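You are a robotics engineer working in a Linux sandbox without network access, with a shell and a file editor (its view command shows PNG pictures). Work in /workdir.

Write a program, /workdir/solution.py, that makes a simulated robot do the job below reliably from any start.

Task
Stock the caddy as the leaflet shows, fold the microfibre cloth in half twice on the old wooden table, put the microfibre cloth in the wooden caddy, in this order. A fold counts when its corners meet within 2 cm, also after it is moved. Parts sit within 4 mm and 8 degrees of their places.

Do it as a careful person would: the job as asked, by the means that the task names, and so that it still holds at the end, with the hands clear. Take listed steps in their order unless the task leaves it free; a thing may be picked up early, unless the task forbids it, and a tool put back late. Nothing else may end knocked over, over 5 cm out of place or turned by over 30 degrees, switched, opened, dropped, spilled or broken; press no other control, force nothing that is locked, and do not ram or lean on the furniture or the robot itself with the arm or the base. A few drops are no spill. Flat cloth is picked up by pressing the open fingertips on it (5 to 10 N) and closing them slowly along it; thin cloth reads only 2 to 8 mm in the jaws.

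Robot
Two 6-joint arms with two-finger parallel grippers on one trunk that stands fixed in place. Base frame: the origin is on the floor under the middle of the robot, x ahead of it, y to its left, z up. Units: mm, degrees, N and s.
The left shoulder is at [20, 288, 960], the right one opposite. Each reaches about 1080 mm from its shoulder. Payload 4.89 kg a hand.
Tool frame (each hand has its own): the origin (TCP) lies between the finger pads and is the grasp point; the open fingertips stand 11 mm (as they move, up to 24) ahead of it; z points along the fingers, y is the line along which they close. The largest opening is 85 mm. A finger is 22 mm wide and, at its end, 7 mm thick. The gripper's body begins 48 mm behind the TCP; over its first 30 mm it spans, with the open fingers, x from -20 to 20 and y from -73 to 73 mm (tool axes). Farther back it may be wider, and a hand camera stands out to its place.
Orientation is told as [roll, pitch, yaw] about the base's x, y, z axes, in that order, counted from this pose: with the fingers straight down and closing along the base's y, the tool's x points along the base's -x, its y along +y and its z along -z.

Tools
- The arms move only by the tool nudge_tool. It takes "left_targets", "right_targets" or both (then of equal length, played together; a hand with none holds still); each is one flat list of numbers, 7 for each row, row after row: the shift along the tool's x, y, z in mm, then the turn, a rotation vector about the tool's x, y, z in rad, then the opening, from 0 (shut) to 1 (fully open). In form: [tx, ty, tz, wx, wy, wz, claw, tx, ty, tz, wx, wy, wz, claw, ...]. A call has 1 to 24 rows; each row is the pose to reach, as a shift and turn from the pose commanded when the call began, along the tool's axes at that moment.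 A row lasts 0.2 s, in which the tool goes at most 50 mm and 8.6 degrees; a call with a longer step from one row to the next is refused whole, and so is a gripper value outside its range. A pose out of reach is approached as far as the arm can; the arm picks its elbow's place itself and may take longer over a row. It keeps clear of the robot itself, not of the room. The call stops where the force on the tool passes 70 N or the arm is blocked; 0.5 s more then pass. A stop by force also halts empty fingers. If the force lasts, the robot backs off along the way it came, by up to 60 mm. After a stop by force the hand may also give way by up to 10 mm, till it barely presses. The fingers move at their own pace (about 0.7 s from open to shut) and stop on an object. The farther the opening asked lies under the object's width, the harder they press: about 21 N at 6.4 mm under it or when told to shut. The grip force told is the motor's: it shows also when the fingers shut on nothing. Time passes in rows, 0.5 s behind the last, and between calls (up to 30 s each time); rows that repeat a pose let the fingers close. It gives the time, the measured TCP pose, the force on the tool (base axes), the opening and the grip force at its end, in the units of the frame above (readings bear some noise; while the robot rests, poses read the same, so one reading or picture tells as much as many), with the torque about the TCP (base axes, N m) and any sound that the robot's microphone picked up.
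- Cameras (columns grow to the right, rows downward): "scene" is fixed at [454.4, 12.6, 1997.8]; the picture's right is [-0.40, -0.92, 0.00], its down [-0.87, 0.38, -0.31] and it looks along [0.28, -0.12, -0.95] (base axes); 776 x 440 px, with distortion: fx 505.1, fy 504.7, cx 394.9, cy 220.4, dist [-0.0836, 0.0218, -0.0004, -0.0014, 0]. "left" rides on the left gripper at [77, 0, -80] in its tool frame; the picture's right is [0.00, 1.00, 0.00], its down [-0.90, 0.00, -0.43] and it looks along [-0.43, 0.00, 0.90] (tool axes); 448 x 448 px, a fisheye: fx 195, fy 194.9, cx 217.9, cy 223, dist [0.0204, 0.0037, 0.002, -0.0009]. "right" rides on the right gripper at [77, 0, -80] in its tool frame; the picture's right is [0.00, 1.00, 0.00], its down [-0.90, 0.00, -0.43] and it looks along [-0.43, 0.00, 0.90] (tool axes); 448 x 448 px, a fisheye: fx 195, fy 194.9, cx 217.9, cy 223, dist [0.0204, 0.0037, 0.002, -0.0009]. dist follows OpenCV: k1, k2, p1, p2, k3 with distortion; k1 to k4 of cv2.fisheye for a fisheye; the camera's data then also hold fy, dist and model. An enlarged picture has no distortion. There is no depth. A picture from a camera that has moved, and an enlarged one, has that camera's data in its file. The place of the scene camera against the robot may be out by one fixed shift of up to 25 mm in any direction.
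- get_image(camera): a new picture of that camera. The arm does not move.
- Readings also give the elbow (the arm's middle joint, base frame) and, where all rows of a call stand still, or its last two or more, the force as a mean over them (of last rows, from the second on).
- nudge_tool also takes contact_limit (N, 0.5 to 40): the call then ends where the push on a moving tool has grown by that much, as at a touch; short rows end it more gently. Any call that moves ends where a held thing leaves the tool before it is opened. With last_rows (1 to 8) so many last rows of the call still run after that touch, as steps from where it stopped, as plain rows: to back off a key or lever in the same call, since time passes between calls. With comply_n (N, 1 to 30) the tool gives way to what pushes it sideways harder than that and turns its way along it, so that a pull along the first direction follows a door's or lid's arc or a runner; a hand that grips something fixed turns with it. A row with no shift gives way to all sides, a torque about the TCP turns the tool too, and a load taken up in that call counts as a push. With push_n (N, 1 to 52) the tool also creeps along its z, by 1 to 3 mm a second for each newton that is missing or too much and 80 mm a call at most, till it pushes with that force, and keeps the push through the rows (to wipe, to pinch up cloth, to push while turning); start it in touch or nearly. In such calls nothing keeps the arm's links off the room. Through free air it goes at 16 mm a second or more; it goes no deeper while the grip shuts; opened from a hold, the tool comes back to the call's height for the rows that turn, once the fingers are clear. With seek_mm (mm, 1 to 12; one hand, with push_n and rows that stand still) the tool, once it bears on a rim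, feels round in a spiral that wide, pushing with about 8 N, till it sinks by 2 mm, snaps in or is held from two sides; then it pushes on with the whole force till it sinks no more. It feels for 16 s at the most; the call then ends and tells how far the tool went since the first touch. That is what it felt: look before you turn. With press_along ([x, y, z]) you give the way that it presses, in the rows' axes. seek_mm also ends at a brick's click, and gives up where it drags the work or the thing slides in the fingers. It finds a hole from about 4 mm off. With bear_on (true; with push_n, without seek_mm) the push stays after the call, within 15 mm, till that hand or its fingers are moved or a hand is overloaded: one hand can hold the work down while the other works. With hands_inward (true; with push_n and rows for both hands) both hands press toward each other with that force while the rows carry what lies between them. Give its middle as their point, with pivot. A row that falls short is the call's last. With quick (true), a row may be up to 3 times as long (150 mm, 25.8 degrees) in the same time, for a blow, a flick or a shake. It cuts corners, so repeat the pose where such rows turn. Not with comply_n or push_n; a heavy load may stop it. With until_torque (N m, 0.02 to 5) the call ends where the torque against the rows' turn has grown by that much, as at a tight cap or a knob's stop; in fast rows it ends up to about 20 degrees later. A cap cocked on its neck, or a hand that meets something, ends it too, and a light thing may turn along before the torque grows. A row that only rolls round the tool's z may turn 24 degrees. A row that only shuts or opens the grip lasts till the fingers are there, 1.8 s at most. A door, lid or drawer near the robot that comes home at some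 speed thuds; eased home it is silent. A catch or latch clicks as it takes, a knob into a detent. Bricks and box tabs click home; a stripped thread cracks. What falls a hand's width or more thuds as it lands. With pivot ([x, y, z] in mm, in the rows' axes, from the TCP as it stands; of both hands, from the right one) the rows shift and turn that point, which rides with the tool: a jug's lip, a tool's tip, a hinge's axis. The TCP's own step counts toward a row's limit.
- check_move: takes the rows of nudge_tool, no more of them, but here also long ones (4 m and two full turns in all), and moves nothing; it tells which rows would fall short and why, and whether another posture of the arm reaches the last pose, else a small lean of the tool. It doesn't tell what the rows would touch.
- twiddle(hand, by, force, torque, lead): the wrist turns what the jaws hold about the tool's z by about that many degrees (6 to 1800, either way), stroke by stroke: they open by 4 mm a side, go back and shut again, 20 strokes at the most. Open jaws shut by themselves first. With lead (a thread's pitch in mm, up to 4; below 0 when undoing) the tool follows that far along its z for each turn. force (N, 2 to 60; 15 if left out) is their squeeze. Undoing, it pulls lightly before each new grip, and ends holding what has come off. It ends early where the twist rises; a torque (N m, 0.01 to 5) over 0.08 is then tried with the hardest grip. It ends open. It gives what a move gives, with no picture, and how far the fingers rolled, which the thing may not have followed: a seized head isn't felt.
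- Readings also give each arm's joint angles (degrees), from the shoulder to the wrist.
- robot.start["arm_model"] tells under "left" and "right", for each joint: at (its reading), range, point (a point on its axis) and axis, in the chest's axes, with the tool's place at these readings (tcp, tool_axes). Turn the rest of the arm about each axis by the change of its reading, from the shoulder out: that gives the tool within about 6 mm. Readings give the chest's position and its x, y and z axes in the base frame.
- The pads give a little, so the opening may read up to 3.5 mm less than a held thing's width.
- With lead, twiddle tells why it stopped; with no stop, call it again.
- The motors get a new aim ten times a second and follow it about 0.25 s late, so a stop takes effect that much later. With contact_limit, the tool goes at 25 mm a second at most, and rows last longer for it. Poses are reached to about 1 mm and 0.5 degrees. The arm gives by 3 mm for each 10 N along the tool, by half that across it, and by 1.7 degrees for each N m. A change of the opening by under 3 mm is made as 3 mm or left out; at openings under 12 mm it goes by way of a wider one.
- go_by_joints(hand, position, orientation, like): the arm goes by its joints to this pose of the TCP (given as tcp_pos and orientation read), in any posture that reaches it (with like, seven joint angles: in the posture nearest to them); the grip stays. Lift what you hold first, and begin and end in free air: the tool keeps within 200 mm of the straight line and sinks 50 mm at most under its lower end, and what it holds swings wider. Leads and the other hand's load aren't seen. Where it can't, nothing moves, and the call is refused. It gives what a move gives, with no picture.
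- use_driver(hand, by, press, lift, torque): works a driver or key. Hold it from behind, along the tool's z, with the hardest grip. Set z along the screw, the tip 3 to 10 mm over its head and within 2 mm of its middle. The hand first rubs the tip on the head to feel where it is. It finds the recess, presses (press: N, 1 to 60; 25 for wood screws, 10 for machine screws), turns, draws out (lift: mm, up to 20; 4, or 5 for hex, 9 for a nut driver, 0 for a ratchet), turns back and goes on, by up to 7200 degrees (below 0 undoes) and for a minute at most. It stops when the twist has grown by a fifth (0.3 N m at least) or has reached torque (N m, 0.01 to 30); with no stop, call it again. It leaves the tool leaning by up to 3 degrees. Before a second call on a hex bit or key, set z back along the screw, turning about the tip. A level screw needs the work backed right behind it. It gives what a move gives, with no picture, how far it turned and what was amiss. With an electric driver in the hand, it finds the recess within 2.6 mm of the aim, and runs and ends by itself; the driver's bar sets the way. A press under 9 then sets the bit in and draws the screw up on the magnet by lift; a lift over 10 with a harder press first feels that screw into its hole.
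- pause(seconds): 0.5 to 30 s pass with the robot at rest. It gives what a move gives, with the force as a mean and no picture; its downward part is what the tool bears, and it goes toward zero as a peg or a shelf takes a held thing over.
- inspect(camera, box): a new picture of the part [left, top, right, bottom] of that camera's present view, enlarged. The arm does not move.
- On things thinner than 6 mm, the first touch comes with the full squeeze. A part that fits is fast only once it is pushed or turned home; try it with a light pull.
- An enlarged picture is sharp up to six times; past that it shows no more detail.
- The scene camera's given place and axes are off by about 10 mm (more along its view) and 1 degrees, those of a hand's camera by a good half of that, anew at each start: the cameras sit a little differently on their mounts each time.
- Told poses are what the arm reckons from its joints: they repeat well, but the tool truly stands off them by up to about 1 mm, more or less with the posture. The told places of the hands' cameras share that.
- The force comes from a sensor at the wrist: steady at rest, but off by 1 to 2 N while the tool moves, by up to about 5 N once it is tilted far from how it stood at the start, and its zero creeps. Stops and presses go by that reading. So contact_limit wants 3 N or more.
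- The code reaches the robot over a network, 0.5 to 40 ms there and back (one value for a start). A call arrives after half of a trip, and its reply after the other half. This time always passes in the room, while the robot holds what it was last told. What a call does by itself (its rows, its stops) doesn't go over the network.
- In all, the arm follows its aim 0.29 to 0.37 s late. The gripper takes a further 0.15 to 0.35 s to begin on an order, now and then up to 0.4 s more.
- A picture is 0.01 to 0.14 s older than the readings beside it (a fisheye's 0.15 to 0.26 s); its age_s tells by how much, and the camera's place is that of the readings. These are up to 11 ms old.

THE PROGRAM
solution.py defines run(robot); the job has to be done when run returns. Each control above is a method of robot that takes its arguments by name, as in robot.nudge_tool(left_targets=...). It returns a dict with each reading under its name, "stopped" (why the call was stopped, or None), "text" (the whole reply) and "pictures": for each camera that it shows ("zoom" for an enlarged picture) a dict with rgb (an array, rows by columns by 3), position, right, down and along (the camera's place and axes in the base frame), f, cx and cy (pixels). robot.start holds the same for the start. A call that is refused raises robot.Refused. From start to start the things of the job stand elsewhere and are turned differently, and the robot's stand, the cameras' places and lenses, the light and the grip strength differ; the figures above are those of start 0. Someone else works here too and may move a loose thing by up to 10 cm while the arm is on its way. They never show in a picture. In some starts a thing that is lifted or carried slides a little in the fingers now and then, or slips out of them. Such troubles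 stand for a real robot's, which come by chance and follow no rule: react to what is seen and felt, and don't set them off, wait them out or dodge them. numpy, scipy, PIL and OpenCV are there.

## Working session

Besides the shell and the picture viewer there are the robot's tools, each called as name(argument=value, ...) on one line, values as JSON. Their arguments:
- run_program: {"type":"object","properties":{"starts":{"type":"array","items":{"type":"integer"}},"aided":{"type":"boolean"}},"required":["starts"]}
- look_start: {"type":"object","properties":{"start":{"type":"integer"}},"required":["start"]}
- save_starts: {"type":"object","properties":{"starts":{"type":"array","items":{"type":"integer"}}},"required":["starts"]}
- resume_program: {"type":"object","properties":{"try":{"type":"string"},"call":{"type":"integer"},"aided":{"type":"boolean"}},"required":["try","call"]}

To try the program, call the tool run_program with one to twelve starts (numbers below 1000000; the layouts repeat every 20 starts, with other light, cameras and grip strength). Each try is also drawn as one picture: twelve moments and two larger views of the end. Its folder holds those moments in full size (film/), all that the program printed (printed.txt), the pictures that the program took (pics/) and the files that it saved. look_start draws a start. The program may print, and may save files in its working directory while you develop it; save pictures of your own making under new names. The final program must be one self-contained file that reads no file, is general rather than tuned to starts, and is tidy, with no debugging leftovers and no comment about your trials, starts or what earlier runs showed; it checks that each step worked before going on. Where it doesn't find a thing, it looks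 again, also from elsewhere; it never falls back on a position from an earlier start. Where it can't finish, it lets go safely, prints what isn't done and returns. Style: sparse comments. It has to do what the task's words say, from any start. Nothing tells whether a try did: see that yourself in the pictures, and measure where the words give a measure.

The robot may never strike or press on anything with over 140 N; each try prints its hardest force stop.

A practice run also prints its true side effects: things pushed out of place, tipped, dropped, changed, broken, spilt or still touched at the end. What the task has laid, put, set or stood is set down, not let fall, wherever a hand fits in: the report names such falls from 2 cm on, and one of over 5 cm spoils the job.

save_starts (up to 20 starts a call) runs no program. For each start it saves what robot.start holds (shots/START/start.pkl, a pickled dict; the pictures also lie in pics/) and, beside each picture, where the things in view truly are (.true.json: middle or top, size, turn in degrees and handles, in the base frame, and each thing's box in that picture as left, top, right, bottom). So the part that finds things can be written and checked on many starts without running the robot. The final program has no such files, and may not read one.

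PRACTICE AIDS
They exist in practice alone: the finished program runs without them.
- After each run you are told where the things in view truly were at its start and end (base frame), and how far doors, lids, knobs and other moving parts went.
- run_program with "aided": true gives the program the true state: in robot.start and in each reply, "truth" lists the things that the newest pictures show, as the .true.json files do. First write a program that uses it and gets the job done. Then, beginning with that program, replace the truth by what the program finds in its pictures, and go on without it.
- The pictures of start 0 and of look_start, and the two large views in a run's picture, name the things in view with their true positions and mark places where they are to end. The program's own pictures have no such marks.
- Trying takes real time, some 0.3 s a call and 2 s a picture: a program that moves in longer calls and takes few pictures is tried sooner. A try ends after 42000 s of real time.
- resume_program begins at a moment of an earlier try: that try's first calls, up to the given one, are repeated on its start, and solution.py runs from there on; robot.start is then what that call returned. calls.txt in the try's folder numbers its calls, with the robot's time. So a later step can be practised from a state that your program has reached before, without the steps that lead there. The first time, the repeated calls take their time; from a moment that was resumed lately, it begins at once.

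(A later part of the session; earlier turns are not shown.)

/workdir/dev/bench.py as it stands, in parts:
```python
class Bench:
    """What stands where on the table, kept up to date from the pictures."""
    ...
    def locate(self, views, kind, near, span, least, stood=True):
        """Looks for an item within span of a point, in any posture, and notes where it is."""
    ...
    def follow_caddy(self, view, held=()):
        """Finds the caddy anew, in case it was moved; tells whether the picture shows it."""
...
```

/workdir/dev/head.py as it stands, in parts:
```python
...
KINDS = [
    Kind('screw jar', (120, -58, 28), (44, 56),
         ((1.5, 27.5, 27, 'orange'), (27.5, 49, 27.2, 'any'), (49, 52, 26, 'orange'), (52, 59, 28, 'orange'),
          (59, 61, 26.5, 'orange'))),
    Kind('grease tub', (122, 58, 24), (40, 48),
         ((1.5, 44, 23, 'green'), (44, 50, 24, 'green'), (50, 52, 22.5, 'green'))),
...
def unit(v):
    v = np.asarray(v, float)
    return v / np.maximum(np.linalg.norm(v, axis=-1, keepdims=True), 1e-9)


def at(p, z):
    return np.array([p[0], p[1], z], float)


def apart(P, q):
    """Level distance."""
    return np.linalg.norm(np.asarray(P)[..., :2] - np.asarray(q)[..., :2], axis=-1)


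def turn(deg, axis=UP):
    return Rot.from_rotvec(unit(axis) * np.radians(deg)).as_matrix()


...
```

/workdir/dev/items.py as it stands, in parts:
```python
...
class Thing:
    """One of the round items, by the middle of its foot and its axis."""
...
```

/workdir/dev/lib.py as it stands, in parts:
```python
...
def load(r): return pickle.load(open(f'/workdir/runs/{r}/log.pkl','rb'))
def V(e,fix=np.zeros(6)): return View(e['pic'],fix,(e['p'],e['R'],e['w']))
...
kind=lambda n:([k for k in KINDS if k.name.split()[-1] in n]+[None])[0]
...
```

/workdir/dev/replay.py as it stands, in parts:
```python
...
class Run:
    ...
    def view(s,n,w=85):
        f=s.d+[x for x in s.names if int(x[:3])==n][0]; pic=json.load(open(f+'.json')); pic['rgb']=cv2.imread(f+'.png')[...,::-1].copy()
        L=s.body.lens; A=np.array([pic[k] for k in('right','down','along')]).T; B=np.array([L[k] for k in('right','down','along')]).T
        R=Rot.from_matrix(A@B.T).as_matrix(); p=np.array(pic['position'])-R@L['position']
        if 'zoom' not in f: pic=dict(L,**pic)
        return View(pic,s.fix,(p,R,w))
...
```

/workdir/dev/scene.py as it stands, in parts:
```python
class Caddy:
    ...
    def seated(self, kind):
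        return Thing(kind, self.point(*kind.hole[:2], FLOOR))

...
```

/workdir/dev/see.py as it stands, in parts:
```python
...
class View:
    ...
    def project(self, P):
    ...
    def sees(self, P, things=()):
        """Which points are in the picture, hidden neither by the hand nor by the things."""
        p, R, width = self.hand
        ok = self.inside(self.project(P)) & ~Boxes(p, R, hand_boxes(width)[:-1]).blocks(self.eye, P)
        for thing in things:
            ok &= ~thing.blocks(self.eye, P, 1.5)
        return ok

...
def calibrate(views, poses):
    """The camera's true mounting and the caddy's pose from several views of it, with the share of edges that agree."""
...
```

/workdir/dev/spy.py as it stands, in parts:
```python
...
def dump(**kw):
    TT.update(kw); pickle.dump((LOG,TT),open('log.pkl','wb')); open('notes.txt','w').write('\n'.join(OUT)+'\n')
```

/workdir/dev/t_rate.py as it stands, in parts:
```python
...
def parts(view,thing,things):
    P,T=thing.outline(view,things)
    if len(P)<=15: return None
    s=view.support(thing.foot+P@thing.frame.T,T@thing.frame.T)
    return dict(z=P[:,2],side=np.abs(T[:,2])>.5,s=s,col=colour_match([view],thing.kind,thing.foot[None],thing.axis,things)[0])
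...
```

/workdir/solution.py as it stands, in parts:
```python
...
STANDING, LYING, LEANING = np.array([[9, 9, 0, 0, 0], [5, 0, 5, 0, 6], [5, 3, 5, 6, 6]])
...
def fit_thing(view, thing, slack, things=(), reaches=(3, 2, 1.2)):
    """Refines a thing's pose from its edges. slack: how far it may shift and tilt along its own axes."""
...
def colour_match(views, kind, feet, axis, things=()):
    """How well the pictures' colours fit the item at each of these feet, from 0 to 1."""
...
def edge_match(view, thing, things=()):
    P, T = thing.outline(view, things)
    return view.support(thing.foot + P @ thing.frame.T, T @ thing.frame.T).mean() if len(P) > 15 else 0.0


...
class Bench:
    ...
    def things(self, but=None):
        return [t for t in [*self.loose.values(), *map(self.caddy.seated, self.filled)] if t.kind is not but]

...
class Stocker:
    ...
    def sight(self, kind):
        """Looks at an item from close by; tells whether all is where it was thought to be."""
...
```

View /workdir/pics/m.png

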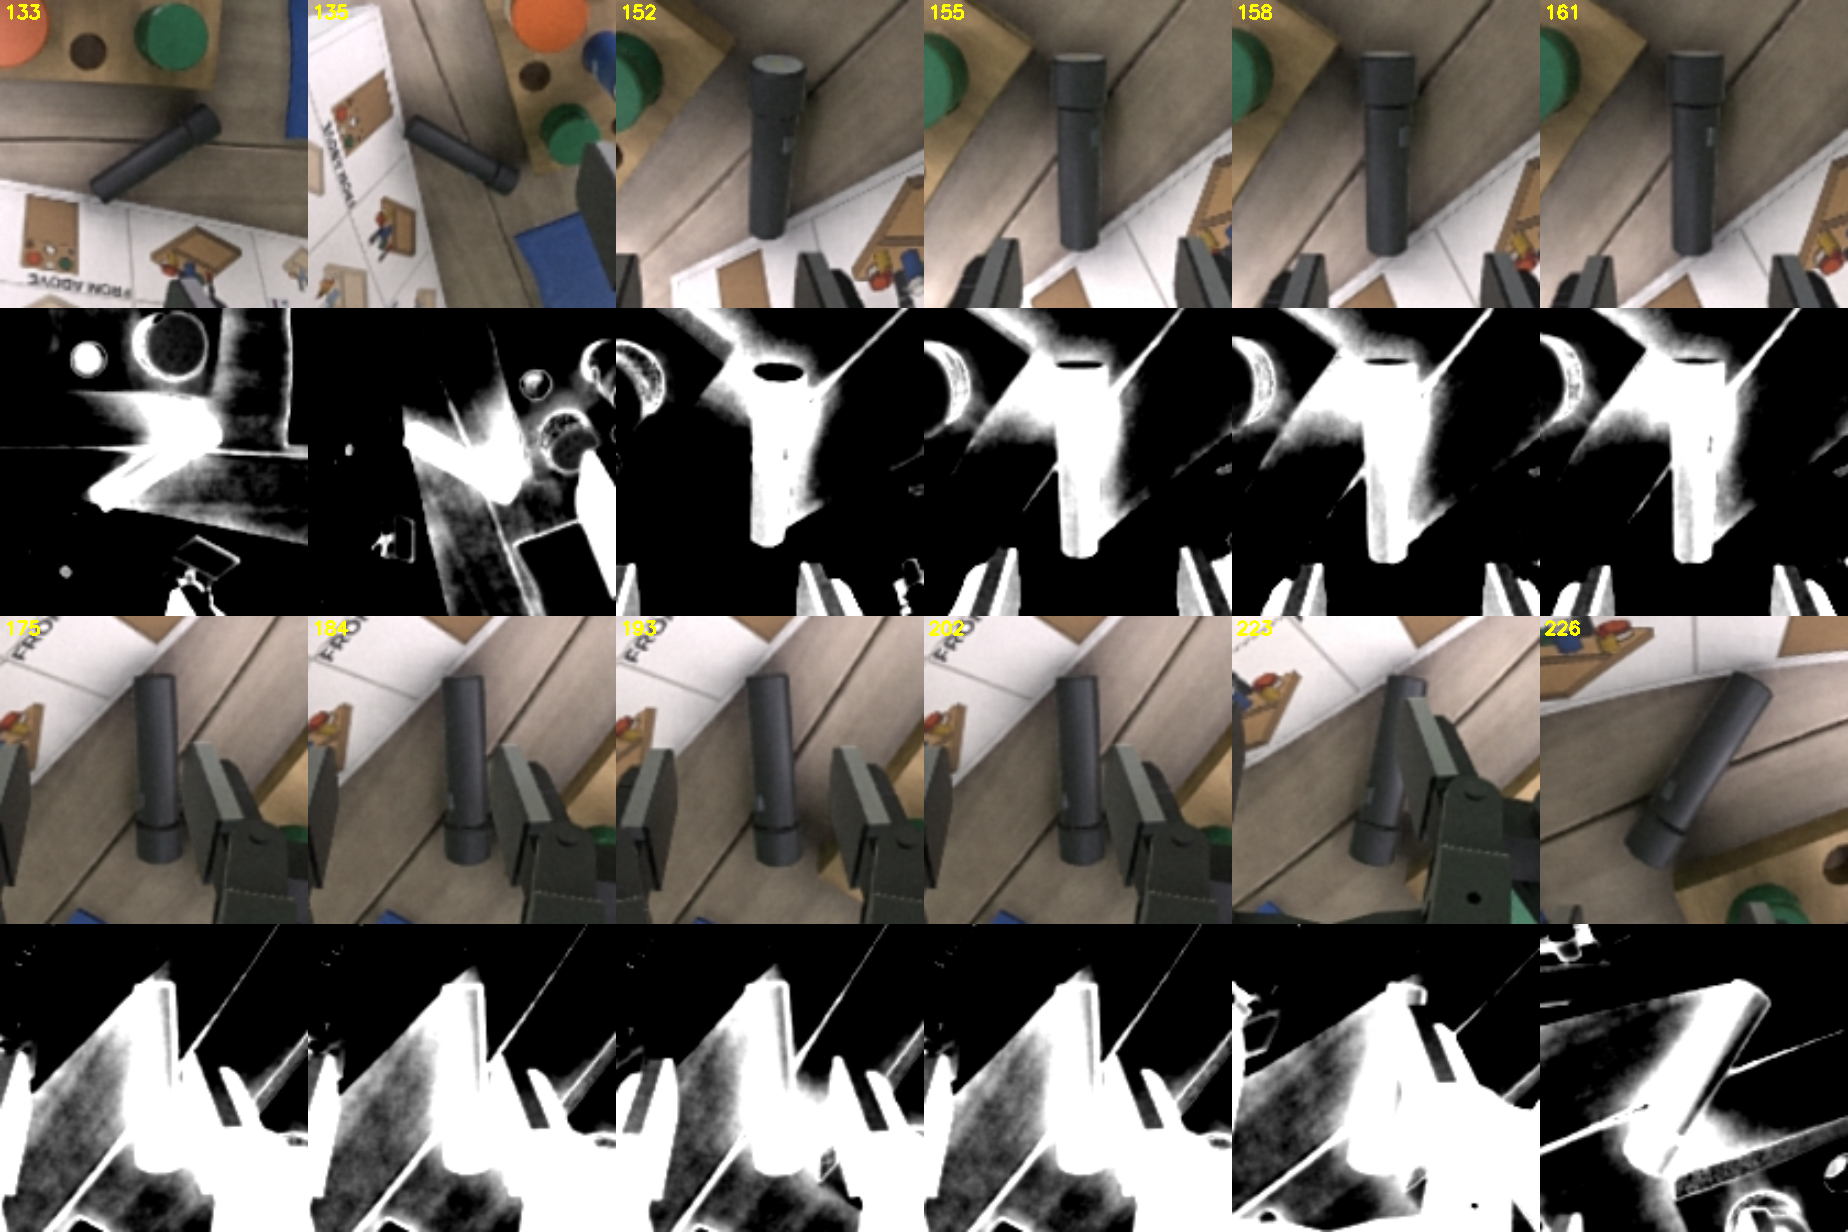

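```bash
cd /workdir && cat dev/t_det.py dev/lib.py dev/opt.py dev/e12.py; ls runs/*/log.pkl | sed 's/runs.//; s/_start.*//' | uniq -c | tr '\n' ' '; du -sh runs; df -h /workdir | tail -1
```

```text
"""offline detection: rating and error of each item from the survey pictures, and the best false rating"""
import os; os.environ['PARTS']='head geo see items scene body bench'
exec(open('/workdir/dev/lib.py').read())
got=[]
def note(tag,*a,**k):
    if tag=='locate': got.append((a[3],k['thing']))
out=[]
for s,L,T,fix in logs():
    tr=truths(T); views=[V(e,fix) for e in L[:6]]
    b=Bench(None); b.caddy=Caddy(T['pose']) if 'pose' in T else None
    if b.caddy is None:
        pose,_=find_caddy(views[0],(690,-250,1170),300,loose=True); b.caddy=Caddy(pose)
    b.edge=500; row=[]
    for K in KINDS:
        b.locate(views,K,at(b.caddy.pose,0)+[60,-120,0],380,.2); r,t=got[-1]
        row.append('%.2f/%.1f'%(r,apart(t.foot,tr[K.name].foot) if t and K.name in tr else -1))
    print(s,len(L),*row,flush=True)
import sys,pickle,os,time
for f in os.environ.get('PARTS','head geo see').split():
    exec(open(f'/workdir/dev/{f}.py').read())
np.set_printoptions(precision=2, suppress=True, linewidth=200)
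def load(r): return pickle.load(open(f'/workdir/runs/{r}/log.pkl','rb'))
def V(e,fix=np.zeros(6)): return View(e['pic'],fix,(e['p'],e['R'],e['w']))
def sheet(ims,cols,name='pics/m.png'):
    h=max(i.shape[0] for i in ims); w=max(i.shape[1] for i in ims)
    ims=[np.pad(i,((0,h-i.shape[0]),(0,w-i.shape[1]),(0,0))) for i in ims]
    while len(ims)%cols: ims.append(ims[0]*0)
    cv2.imwrite(name,np.vstack([np.hstack(ims[i:i+cols]) for i in range(0,len(ims),cols)])[...,::-1])
def dots(im,uv,col=(0,255,255),k=1):
    for u in uv*k+(k-1)/2:
        if 0<=u[0]<im.shape[1]-.5 and 0<=u[1]<im.shape[0]-.5: im[int(round(u[1])),int(round(u[0]))]=col
    return im
kind=lambda n:([k for k in KINDS if k.name.split()[-1] in n]+[None])[0]
def logs(): 
    F=pickle.load(open('/workdir/dev/fix.pkl','rb'))
    for s in range(4):
        L,T=load(f'014_start{s}'); yield s,[e for e in L if e['pic'].get('model')=='fisheye'],T,F[s]
    for s in (4,5,6,7,8,9,14,19):
        L,T=load(f'016_start{s}'); yield s,L,T,T['fix']
def truths(T): return {kind(n).name:Thing(kind(n),at(t['centre'],t['foot_top_z'][0])) for k,t in T.items() if isinstance(k,tuple) for n in [k[0]] if kind(n) and 'oil can' not in n and 'green oil' not in n and t['size'][2]<125 and 'vice' not in n}
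STOCK=True
TUNE={}
_run=run; _B=Bench
class Bench(_B):
    def __init__(s,b): super().__init__(b); BENCH.append(s)
BENCH=[]
if not STOCK: Stocker.stock=lambda s,k:None; Stocker.check=lambda s:None
def run(robot):
    t0=time.process_time()
    try: _run(Spy(robot)); print(corners())
    except Exception: say(traceback.format_exc()); print(traceback.format_exc()[-300:])
    say('cpu',time.process_time()-t0)
    dump(fix=BENCH[0].body.fix,pose=BENCH[0].caddy.pose,tune=TUNE)
      4 014       2 015       8 016       4 017       8 018       6 019       4 020       8 021      12 022      12 023       9 024       8 025      12 027       1 030       1 031       1 032       1 033       1 034       1 035       1 036      12 037      12 038       1 039       1 041       1 042      12 043       1 044       1 045       1 046       1 047      12 048       1 049       1 050       1 051      12 052       1 054       1 055       1 057       1 058       1 059       1 067       1 068       6 069       6 070 13G	runs
/dev/vda        252G   15G   67G  18% /
```

```bash
cd /workdir && cat dev/e14.py; cat dev/t_rate.py
```

```text
LAY=[(730,-178),(698,-45),(631,-246),(668,-184),(690,-135),(678,-143),(722,-184),(748,-131),(687,-43),(632,-157),(647,-142),(634,-137),(648,-145),(654,-130),(731,-183),(641,-94),(661,-150),(696,-102),(766,-142),(762,-96)]
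def spoil(s,mode):
    body,bench=s.body,s.bench; c=bench.caddy; kind=s.held.kind; t=s.carried()[0]
    foot={'A':c.point(-40,0,FLOOR+16),'B':at(t.foot,TABLE+16),'C':c.point(100,10,RIM+22),'D':c.point(-50,-100,RIM+8)}[mode]
    p,R=s.pose(); q=p+foot-t.foot
    if mode!='B':
        s.move((at(p,p[2]+135),),step=15); s.move((at(q,p[2]+135),),step=15)
        if mode=='C':
            foot=max((c.point(x,y,RIM+22) for x in range(55,155,5) for y in range(-90,95,5)),key=lambda f:min([99]+[apart(o.foot,f)-o.radius for o in bench.things()])-0.2*apart(f,c.point(100,0,0)))
            q=p+foot-t.foot; s.move((at(q,p[2]+135),))
    s.move((q,),step=12,contact_limit=5)
    if mode in 'AB':
        f=s.carried()[0].foot; p,R=s.pose()
        ang=56 if kind.hold[1]>40 else 28; pts=np.vstack([bench.obstacles(),c.cloud()]); it=s.carried()[0]
        def good(S,d):
            q=f+S@(p-f); lie=Thing(kind,at(f,f[2]+5),d)
            return min(clearance(q,S@R,kind.hold[1]+12,pts),cdist(lie.cloud(),bench.obstacles()).min(),25)-50*(not reachable('right',q,S@R))-10*abs((S@R)[2,1])+3*d[1]
        S=max(((turn(ang,np.cross(UP,d)),d) for d in ring(16)),key=lambda a:good(*a))[0]
        s.move((f+S@(p-f),S@R),contact_limit=8)
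    s.held=None; body.still({'right':[(kind.hold[1]+12)/85]*5}); body.go({'right':(body.pos('right')+60*UP,)}); body.robot.pause(seconds=2); body.look()
    tt=true_of(kind); say('SPOILED',mode,kind.name,tt['centre'],tt.get('tilt'))
    raise Retry('dropped')
def run(robot):
    robot=Spy(robot); bench=Bench(Body(robot)); s=Stocker(bench); res=[]
    try:
        bench.survey(); i=int(np.argmin([apart(l,bench.caddy.top) for l in LAY]))
        cases={KINDS[i%6].name:'A',KINDS[(i+3)%6].name:'B'}
        todo=dict(cases); pick=s.pick
        def spoilt_pick(kind):
            goal=pick(kind)
            if kind.name in todo: spoil(s,todo.pop(kind.name))
            return goal
        s.pick=spoilt_pick
        for kind in KINDS:
            try: s.stock(kind); r='ok'
            except Failed as e: r=str(e); say('FAILED',e); s.set_down()
            if kind.name in cases or r!='ok': res.append(f'{kind.name} {cases.get(kind.name)} {r}')
    except Exception: say(traceback.format_exc()); print(traceback.format_exc()[-200:])
    print(res); dump(fix=bench.body.fix,pose=bench.caddy.pose)
"""collects candidate poses of held items with the parts of their ratings -> dev/cand_K.pkl"""
exec(open('/workdir/dev/replay.py').read())
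def parts(view,thing,things):
    P,T=thing.outline(view,things)
    if len(P)<=15: return None
    s=view.support(thing.foot+P@thing.frame.T,T@thing.frame.T)
    return dict(z=P[:,2],side=np.abs(T[:,2])>.5,s=s,col=colour_match([view],thing.kind,thing.foot[None],thing.axis,things)[0])
def cands(view,held,things):
    p,R,_=view.hand; kind=held.kind; out=[]
    grip=held.foot-held.axis*(held.foot[2]-14)/held.axis[2] if held.axis[2]<-0.7 else held.middle
    guesses=[]
    for swing in [-5,-2.5,0,2.5,5]:
        S=turn(swing,[0,1,0]); thing=held.moved(grip-S@grip,S)
        slides=grid(np.arange(kind.hold[0]-held.length-8,7),[0]).reshape(-1,2)@[thing.axis,np.cross([0,1,0],thing.axis)]@R.T
        guesses.append(settle([view],thing.moved(p,R),slides,things)[:2])
    for j,thing in enumerate([held.moved(p,R)]+[g[1] for g in sorted(guesses,key=lambda g:-g[0])]):
        for slack in ([1,1,1,0,0],[1,1,1,.6,.6]):
            thing=fit_thing(view,thing,np.array(slack),things,(2,1.2)); now=thing.moved(-p@R,R.T); d=parts(view,thing,things)
            if d: out.append(dict(d,j=j,dfoot=now.foot-held.foot,dmid=now.middle-held.middle,daxis=now.axis-held.axis,foot=now.foot,axis=now.axis))
    return out
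if __name__=='__main__':
  rows=[]; part=int(sys.argv[1])
  for d in sorted(glob.glob('/workdir/runs/04[38]_start*')+glob.glob('/workdir/runs/052_start*'))[part::2]:
    LOG,TT=load(d.split('/')[-1]); caddy=Caddy(TT['pose']); held=None
    for e in LOG:
        if not e['tag'].startswith(('held','reference')): continue
        T=[(np.linalg.norm(np.array(t['centre'])-e['p']),t) for t in e['truth'] if 'centre' in t and kind(t['name']) and 'vice' not in t['name']]
        t=min(T,key=lambda a:a[0]-(a[1]['centre'][2]>816)*30)[1]; K=kind(t['name']); v=V(e,TT['fix']); p,R=e['p'],e['R']; c=(np.array(t['centre'])-p)@R
        ref=e['tag'].startswith('reference')
        if ref: held=Thing(K,at(t['centre'],t['foot_top_z'][0])).moved(-p@R,R.T); c0=c
        if held is None or held.kind is not K: continue
        C=cands(v,held,[caddy]); rows.append(dict(run=d.split('/')[-1],n=e['n'],kind=K.name,ref=ref,true=c-c0,C=C))
        if ref and C: q=max([q for q in C if q['j']==0] or C,key=lambda q:q['s'].mean()); held=Thing(K,q['foot'],q['axis'])
    pickle.dump(rows,open(f'/workdir/dev/cand_{part}.pkl','wb'))
  if part==0:
    r=Run('062_start574'); r.calibrate(); K=kind('brush'); caddy=Caddy(r.pose); held=Thing(K,[-.77,0,64.43],[.005,0,-1])
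    for n in (155,159,164,167,170): rows.append(dict(run='574',n=n,kind='brush',ref=n==155,true=np.zeros(3),C=cands(r.view(n,20.),held,[caddy,*map(caddy.seated,KINDS[:5])])))
    pickle.dump(rows,open(f'/workdir/dev/cand_{part}.pkl','wb'))
```

```bash
cd /workdir && cat runs/0{43,48,52,69,70}_start*/notes.txt | awk '$3=="grip"{printf "%d ", $4+0.5}' | tr ' ' '\n' | sort -n | uniq -c | tr '\n' ';'; echo; cat > dev/mk_lying.py <<'E'
"""collects views of items that don't stand, with the truth -> dev/lying.pkl"""
import os,glob,json; os.environ['PARTS']='head geo see items scene body bench stock'
exec(open('/workdir/dev/lib.py').read())
out=[]
for d in sorted(sum((glob.glob(f'/workdir/runs/{r}_start*') for r in sys.argv[1:]),[])):
    if not os.path.exists(d+'/log.pkl'): continue
    LOG,TT=load(d.split('/')[-1]); known={}; prev=None
    if 'fix' not in TT: continue
    for e in LOG:
        if e['pic'].get('model')!='fisheye': continue
        for t in e['truth'] or []:
            if 'centre' in t: known[t['name']]=t
        for n in e.get('notes',[]):
            if n[0]=='locate':
                t=[t for t in e['truth'] if t['name'].endswith(n[1]) and 'centre' in t]
                if t and t[0]['tilt']>20:
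                    strip=lambda e:{k:e[k] for k in('pic','p','R','w','n')}
                    out.append(dict(run=d.split('/')[-1],kind=n[1],views=[strip(x) for x in ([prev,e] if n[2]!='1' else [e])],fix=TT['fix'],true=t[0],known=dict(known)))
                    break
        prev=e
pickle.dump(out,open('/workdir/dev/lying.pkl','wb'))
import collections; print(collections.Counter((o['kind'],len(o['views'])) for o in out))
E
python dev/mk_lying.py 024 025 037 038 043 048 052 069 070
```

```text
      1 21;     53 22;      6 29;     70 30;     33 31;     35 37;     36 38;     11 46;     38 47;     15 54;     34 55;
Counter({('brush', 2): 120, ('oil bottle', 2): 118, ('cleaner can', 1): 98, ('torch', 1): 96, ('torch', 2): 58, ('oil bottle', 1): 47, ('brush', 1): 47, ('cleaner can', 2): 26, ('grease tub', 1): 14, ('grease tub', 2): 11})
```

```bash
cd /workdir && cat > dev/t_lying.py <<'E'
"""python dev/t_lying.py PART NPARTS STRIDE [kind]: detection of lying items"""
exec(open('/workdir/dev/replay.py').read())
got=[]
def note(tag,*a,**k):
    if tag=='locate': got.append((a[3],k['thing']))
def truth(t):
    K=kind(t['name']); L=K.parts[-1][1]; a=turn(t['yaw']+90)@np.array([np.sin(np.radians(t['tilt'])),0,np.cos(np.radians(t['tilt']))])
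    return Thing(K,np.array(t['centre'])-a*L/2,a)
def bench_of(o):
    b=Bench(None); c=o['known']['wooden caddy']; b.caddy=Caddy([c['centre'][0]+.5,c['centre'][1],c['yaw']+90,780]); b.edge=450
    for n,t in o['known'].items():
        K=kind(n)
        if K and n.endswith(K.name) and K.name!=o['kind'] and 'vice' not in n:
            if apart(t['centre'],b.caddy.seated(K).foot)<8: b.filled.append(K)
            elif t['tilt']<5: b.loose[K]=Thing(K,at(t['centre'],t['foot_top_z'][0]))
    return b
if __name__=='__main__':
    D=pickle.load(open('/workdir/dev/lying.pkl','rb')); part,parts,stride=map(int,sys.argv[1:4]); res=[]; rng=np.random.default_rng(0)
    idx=[i for i,o in enumerate(D) if len(sys.argv)<5 or sys.argv[4] in o['kind']][::stride][part::parts]
    for i in idx:
        o=D[i]; b=bench_of(o); views=[V(e,o['fix']) for e in o['views']]; T=truth(o['true']); K=T.kind; b.follow_caddy(views[-1]); t0=time.process_time()
        rng=np.random.default_rng(i)
        if len(views)==1:
            a=turn(rng.normal()*2)@T.axis; b.loose[K]=Thing(K,T.middle+at(rng.normal(size=2)*2,0)-a*T.length/2,a)
            ok=b.locate(views,K,b.loose[K].middle,15,.22,False)
        else: ok=b.locate(views,K,T.middle+at(rng.normal(size=2)*30,0),200,.34,False)
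        r,t=got[-1]
        res.append((i,o['run'],o['views'][-1]['n'],o['kind'],len(views),ok,r,np.linalg.norm(t.middle-T.middle) if t else 999,np.degrees(np.arccos(np.clip(t.axis@T.axis,-1,1))) if t else 0,o['true']['tilt'],time.process_time()-t0))
    pickle.dump(res,open(f'/tmp/ly_{part}.pkl','wb'))
E
cat > dev/ly.sh <<'E'
#!/bin/bash
# ly.sh STRIDE [kind]
cd /workdir; export OMP_NUM_THREADS=1 OPENBLAS_NUM_THREADS=1
python dev/t_lying.py 0 2 "$@" & python dev/t_lying.py 1 2 "$@"; wait
python - <<'F'
import pickle,numpy as np,collections
R=sorted(sum((pickle.load(open(f'/tmp/ly_{p}.pkl','rb')) for p in (0,1)),[])); S=collections.defaultdict(collections.Counter); bad=[]
for i,run,n,k,v,ok,r,d,a,tilt,t in R:
    c='miss' if not ok else 'wrong' if d>10 or 15<a<165 else 'flip' if a>165 else 'rough' if d>4 or a>4 else 'good'
    S[k,v][c]+=1; S[k,v]['t']+=t
    if c!='good': bad.append(f'{i}:{k[:3]}{v}:{c}:{r:.2f}/{d:.0f}/{a:.0f}')
for k in sorted(S): c=S[k]; t=c.pop('t'); print(k,dict(c),'%.1fs'%(t/sum(c.values())))
print(' '.join(bad))
F
E
chmod +x dev/ly.sh; time dev/ly.sh 2
```

```text
('brush', 1) {'miss': 8, 'flip': 7, 'good': 10} 0.6s
('brush', 2) {'flip': 9, 'miss': 42, 'good': 3, 'rough': 4} 0.8s
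('cleaner can', 1) {'flip': 22, 'good': 35, 'wrong': 1} 0.7s
('cleaner can', 2) {'good': 5, 'flip': 1} 2.3s
('grease tub', 1) {'good': 3, 'rough': 1, 'flip': 3} 0.7s
('grease tub', 2) {'good': 1, 'rough': 3, 'flip': 1} 1.5s
('oil bottle', 1) {'flip': 7, 'miss': 3, 'rough': 5, 'good': 6} 0.7s
('oil bottle', 2) {'miss': 10, 'rough': 6, 'wrong': 2, 'good': 12, 'flip': 31} 1.4s
('torch', 1) {'good': 28, 'flip': 12, 'wrong': 2, 'miss': 3} 0.7s
('torch', 2) {'miss': 1, 'flip': 13, 'rough': 3, 'good': 15} 2.5s
4:oil2:miss:0.06/40/90 6:oil2:rough:0.39/4/4 8:oil2:rough:0.43/6/6 10:oil2:wrong:0.35/32/178 14:oil2:rough:0.44/8/7 16:oil2:miss:0.06/53/90 20:oil2:rough:0.41/5/6 22:oil2:miss:0.06/58/90 24:oil2:rough:0.40/5/4 26:oil2:rough:0.42/6/7 28:oil2:miss:0.05/58/90 32:oil2:miss:0.08/50/90 34:oil2:wrong:0.34/32/177 38:oil2:miss:0.34/42/8 40:oil2:miss:0.03/77/90 44:oil2:miss:0.10/52/90 46:gre1:rough:0.67/1/4 52:cle1:flip:0.87/1/180 54:cle1:flip:0.88/1/180 56:cle1:flip:0.78/1/180 58:oil1:flip:0.69/1/180 60:bru2:flip:0.52/3/175 62:bru2:flip:0.80/2/179 64:bru2:flip:0.65/2/178 66:bru2:flip:0.65/1/179 68:oil2:flip:0.45/1/179 70:oil2:flip:0.61/1/180 72:oil2:flip:0.38/3/176 74:oil2:flip:0.44/2/178 76:oil2:flip:0.62/1/179 78:oil2:flip:0.37/3/176 80:oil2:flip:0.46/2/179 82:oil2:flip:0.57/1/180 84:oil2:flip:0.36/4/176 86:oil2:flip:0.43/2/179 88:oil2:flip:0.63/1/179 90:oil2:flip:0.39/4/176 92:oil2:flip:0.50/1/179 94:oil2:flip:0.60/1/179 96:oil2:flip:0.39/4/178 98:oil2:flip:0.44/2/179 100:oil2:flip:0.64/2/179 102:oil2:flip:0.36/3/176 104:oil2:flip:0.40/2/179 106:oil2:flip:0.62/1/179 108:oil2:flip:0.38/3/176 110:bru1:miss:0.00/999/0 112:bru2:miss:0.00/999/0 114:bru2:miss:0.12/793/90 116:bru2:miss:0.00/999/0 118:bru2:miss:0.00/999/0 120:bru2:miss:0.14/793/90 122:bru2:miss:0.00/999/0 124:bru2:miss:0.00/999/0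 126:bru2:miss:0.14/793/90 128:bru2:miss:0.00/999/0 130:bru2:miss:0.00/999/0 132:bru2:miss:0.13/793/90 134:bru2:miss:0.00/999/0 136:bru2:miss:0.00/999/0 138:bru2:miss:0.11/795/90 140:bru2:miss:0.00/999/0 142:bru2:miss:0.00/999/0 144:bru2:miss:0.11/794/90 146:bru2:miss:0.00/999/0 148:bru2:miss:0.00/999/0 150:bru2:miss:0.14/793/90 152:bru2:miss:0.00/999/0 154:gre2:rough:0.79/2/11 156:gre2:rough:0.78/2/10 158:gre2:rough:0.76/2/11 160:cle1:flip:0.90/2/180 162:bru1:miss:0.14/793/90 164:bru1:miss:0.00/999/0 166:bru1:miss:0.00/999/0 168:bru1:miss:0.00/999/0 170:bru1:miss:0.00/999/0 172:bru2:miss:0.00/999/0 174:bru2:miss:0.00/999/0 176:bru2:miss:0.00/999/0 178:bru2:miss:0.00/999/0 180:bru2:miss:0.00/999/0 182:bru2:miss:0.00/999/0 184:bru2:miss:0.00/999/0 186:bru2:miss:0.00/999/0 188:bru2:miss:0.00/999/0 190:bru2:miss:0.00/999/0 192:bru2:miss:0.00/999/0 194:bru2:miss:0.00/999/0 196:bru2:miss:0.00/999/0 198:bru2:miss:0.00/999/0 200:bru2:miss:0.00/999/0 202:bru2:miss:0.00/999/0 204:bru2:miss:0.00/999/0 206:bru2:miss:0.00/999/0 208:bru2:miss:0.00/999/0 210:bru2:miss:0.00/999/0 212:bru2:miss:0.00/999/0 214:bru1:flip:0.66/2/180 216:oil2:flip:0.53/1/179 218:oil2:miss:0.06/43/90 220:oil1:miss:0.10/36/90 222:oil1:miss:0.18/37/90 224:oil2:miss:0.06/39/90 226:oil2:flip:0.56/1/180 228:oil1:flip:0.67/2/180 232:oil1:rough:0.39/5/0 236:tor2:miss:0.15/49/88 238:tor2:flip:0.36/1/178 240:tor2:flip:0.46/2/178 242:tor2:flip:0.40/3/178 244:cle1:flip:0.68/1/180 246:cle1:flip:0.74/2/180 248:cle1:flip:0.76/1/180 250:cle1:flip:0.80/1/180 256:gre1:flip:0.76/1/179 258:gre2:flip:0.68/2/179 260:gre1:flip:0.64/1/177 262:gre1:flip:0.62/1/174 264:tor2:flip:0.67/1/178 266:tor1:flip:0.47/1/178 268:cle1:flip:0.69/0/180 270:cle1:flip:0.79/2/180 272:cle1:flip:0.85/1/180 276:tor2:rough:0.58/2/5 278:tor1:wrong:0.31/19/164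 280:tor1:flip:0.40/4/178 282:tor2:rough:0.54/2/4 284:tor1:wrong:0.32/17/163 286:tor2:rough:0.55/2/4 288:tor1:miss:0.10/46/88 292:tor1:miss:0.09/46/88 306:tor2:flip:0.40/8/173 308:tor2:flip:0.40/8/172 336:tor1:miss:0.00/999/0 340:cle1:flip:0.71/1/180 342:cle1:flip:0.73/2/180 344:cle1:flip:0.82/1/180 346:cle1:flip:0.91/1/180 348:cle1:flip:0.81/0/180 350:oil2:flip:0.52/1/179 354:oil1:rough:0.34/5/5 356:tor2:flip:0.45/2/178 358:tor1:flip:0.40/2/178 360:tor1:flip:0.49/2/178 362:cle1:flip:0.73/0/180 364:cle1:flip:0.74/1/179 374:tor2:flip:0.45/9/174 422:tor1:flip:0.38/2/178 434:cle1:flip:0.83/1/180 436:cle1:flip:0.88/0/180 438:cle1:flip:0.82/1/180 440:cle1:wrong:0.44/11/180 442:oil2:flip:0.56/1/180 444:oil2:flip:0.63/2/179 446:oil2:flip:0.57/1/178 448:oil2:flip:0.74/1/179 450:oil1:flip:0.33/5/174 452:tor2:flip:0.56/2/177 454:tor2:flip:0.54/2/178 456:tor1:flip:0.43/1/178 458:tor1:flip:0.52/1/178 460:tor2:flip:0.57/1/178 462:tor1:flip:0.42/1/178 464:tor1:flip:0.53/1/178 466:tor2:flip:0.54/1/178 468:tor1:flip:0.45/1/178 480:oil1:rough:0.32/4/6 484:oil1:rough:0.31/1/6 490:oil1:rough:0.41/8/2 494:bru2:flip:0.61/3/179 496:bru1:flip:0.60/1/179 498:bru1:flip:0.70/2/179 518:oil1:miss:0.14/36/90 520:tor2:flip:0.46/3/173 528:bru2:rough:0.60/6/1 532:bru2:flip:0.69/1/179 534:bru1:flip:0.74/1/180 538:tor1:flip:0.47/2/178 542:tor1:flip:0.51/2/177 544:bru1:flip:0.66/1/179 546:bru2:rough:0.61/6/0 548:bru2:rough:0.58/4/3 554:bru1:flip:0.65/1/180 566:cle2:flip:0.87/0/179 574:oil1:flip:0.63/0/179 576:oil1:flip:0.33/10/175 578:oil1:flip:0.32/1/176 580:oil2:flip:0.66/1/180 582:oil1:flip:0.33/5/174 584:bru2:flip:0.56/5/179 586:bru2:flip:0.55/4/179 588:bru2:rough:0.60/1/4 606:oil2:flip:0.50/2/179 608:oil2:flip:0.67/1/179 614:bru2:flip:0.50/8/179 616:bru1:flip:0.73/2/180 620:bru1:miss:0.07/49/90 622:bru1:miss:0.00/999/0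 628:cle1:flip:0.80/2/179
real	3m42.013s
user	6m57.809s
sys	0m3.362s
```

```bash
cd /workdir && cmp solution.py bak/solution_071.py && echo "solution.py = 071"
cat > dev/fix_lying.py <<'E'
"""drops cases off the table, settles which end is the head by all views of the same resting pose"""
exec(open('/workdir/dev/t_lying.py').read().split("if __name__")[0])
import collections
D=[o for o in pickle.load(open('/workdir/dev/lying.pkl','rb')) if 755<o['true']['centre'][2]<830]
G=collections.defaultdict(list)
for o in D: G[o['run'],o['kind'],tuple(np.round(np.array(o['true']['centre'])/6)),round(o['true']['yaw']/10)].append(o)
keep=[]
for key,os_ in G.items():
    votes=np.zeros(2)
    for o in os_[:5]:
        b=bench_of(o); T=truth(o['true']); others=[b.caddy,*b.things()]
        for e in o['views']:
            v=V(e,o['fix'])
            for j,s in enumerate((1,-1)):
                a=T.axis*[s,s,1]; t=fit_thing(v,Thing(T.kind,T.middle-a*T.length/2,a),LYING,others)
                votes[j]+=colour_match([v],T.kind,t.foot[None],t.axis,others)[0]*edge_match(v,t,others)
    for o in os_:
        o['true']=dict(o['true'],yaw=o['true']['yaw']+180*int(votes.argmax())); o['sure']=votes.max()/max(votes.min(),1e-3)
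    keep+=[o for o in os_ if len(o['views'])==1][:4]+[o for o in os_ if len(o['views'])==2][:3]
    if key[1]=='torch': print(key[0],len(os_),votes.round(2),os_[0]['true']['tilt'])
pickle.dump(keep,open('/workdir/dev/lying.pkl','wb')); print(collections.Counter((o['kind'],len(o['views'])) for o in keep))
E
python dev/fix_lying.py
```

```text
solution.py = 071
025_start244 10 [2.45 4.04] 88
025_start247 3 [1.14 2.66] 88
025_start250 17 [3.16 2.68] 88
069_start640 1 [0.15 0.1 ] 88
069_start640 4 [1.47 1.22] 88
069_start640 30 [2.92 1.68] 88
069_start641 1 [0.3  0.41] 88
069_start641 3 [1.39 2.34] 88
069_start641 3 [1.41 1.85] 88
069_start642 1 [0.35 0.43] 88
069_start642 2 [0.61 0.49] 88
069_start642 33 [3.66 2.35] 88
069_start643 1 [0.4  0.29] 88
069_start643 4 [3.18 1.62] 88
069_start643 9 [3.83 2.49] 88
069_start645 1 [0.36 0.36] 88
069_start645 2 [0.73 1.5 ] 88
069_start645 9 [2.34 3.62] 88
069_start645 6 [2.11 3.48] 88
070_start640 1 [0.34 0.12] 88
070_start640 2 [0.7  0.92] 88
070_start640 2 [1.36 0.91] 88
070_start640 3 [1.84 1.29] 88
070_start642 1 [0.3  0.43] 88
070_start642 2 [0.81 1.14] 88
070_start642 3 [1.31 2.  ] 88
Counter({('cleaner can', 1): 96, ('torch', 1): 52, ('oil bottle', 1): 46, ('brush', 1): 36, ('torch', 2): 35, ('oil bottle', 2): 34, ('brush', 2): 30, ('cleaner can', 2): 26, ('grease tub', 1): 14, ('grease tub', 2): 7})
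```

```bash
cd /workdir && cat > dev/t_black.py <<'E'
exec(open('/workdir/dev/t_lying.py').read().split("if __name__")[0])
import collections
K=KINDS[4]
def px(v,P):
    rgb=cv2.GaussianBlur(v.rgb.astype('f4')/255,(0,0),.6); top=np.percentile(rgb.max(2),85); uv=np.clip(np.round(v.project(P)).astype(int),0,447); c=rgb[uv[:,1],uv[:,0]]
    return np.c_[c.max(1)/top,1-c.min(1)/np.maximum(c.max(1),1e-3),(c[:,0]-c[:,2])/np.maximum(c.max(1),1e-3)]
def sample(v,t,others):
    spine=t.foot+np.outer(np.linspace(.08,.9,14),t.axis)*t.length; side=unit(np.cross(t.axis,v.eye-t.middle))
    on=np.vstack([spine+side*s for s in(-8,-3,3,8)]); off=np.vstack([spine+side*s for s in(-30,-22,22,30)])
    return [px(v,P[v.sees(P,others)]) for P in(on,off)]
S=collections.defaultdict(lambda:[[],[]])
for d in sorted(glob.glob('/workdir/runs/05[2]_start*')+glob.glob('/workdir/runs/04[38]_start*')+glob.glob('/workdir/runs/0[67][90]_start*')+glob.glob('/workdir/runs/025_start*')):
    LOG,TT=load(d.split('/')[-1]); c=Caddy(TT['pose'])
    for e in LOG:
        t=[t for t in e['truth'] or [] if 'torch' in t['name']]
        if e['pic'].get('model')!='fisheye' or not t or t[0]['centre'][2]>812 or np.linalg.norm(t[0]['centre']-np.array(e['pic']['position']))>400: continue
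        a,b=sample(V(e,TT['fix']),truth(t[0]),[c]); S[d[-12:]][0].append(a); S[d[-12:]][1].append(b)
r=Run('071_start662'); r.calibrate(); a=turn(127)[:,0]; true=Thing(K,np.array([850.5,-186,765.5])-a*58.7,a)
for n in(133,135,152,155,175,193,226):
    a,b=sample(r.view(n,45),true,[Caddy(r.pose)]); S['662'][0].append(a); S['662'][1].append(b)
for k,(a,b) in S.items():
    a,b=np.vstack(a),np.vstack(b); b=b[(b[:,0]<.45)&(b[:,1]<.5)]
    f=lambda x:' '.join('%5.2f'%q for q in np.percentile(x,[10,50,90])) if len(x) else ''
    print(k,'v',f(a[:,0]),'s',f(a[:,1]),'warm',f(a[:,2]),'| %4d v'%len(b),f(b[:,0]),'warm',f(b[:,2]))
E
python dev/t_black.py
```

```text
Traceback (most recent call last):
  File "/workdir/dev/t_black.py", line 13, in <module>
    LOG,TT=load(d.split('/')[-1]); c=Caddy(TT['pose'])
           ~~~~^^^^^^^^^^^^^^^^^^
  File "<string>", line 5, in load
FileNotFoundError: [Errno 2] No such file or directory: '/workdir/runs/060_start500/log.pkl'
```

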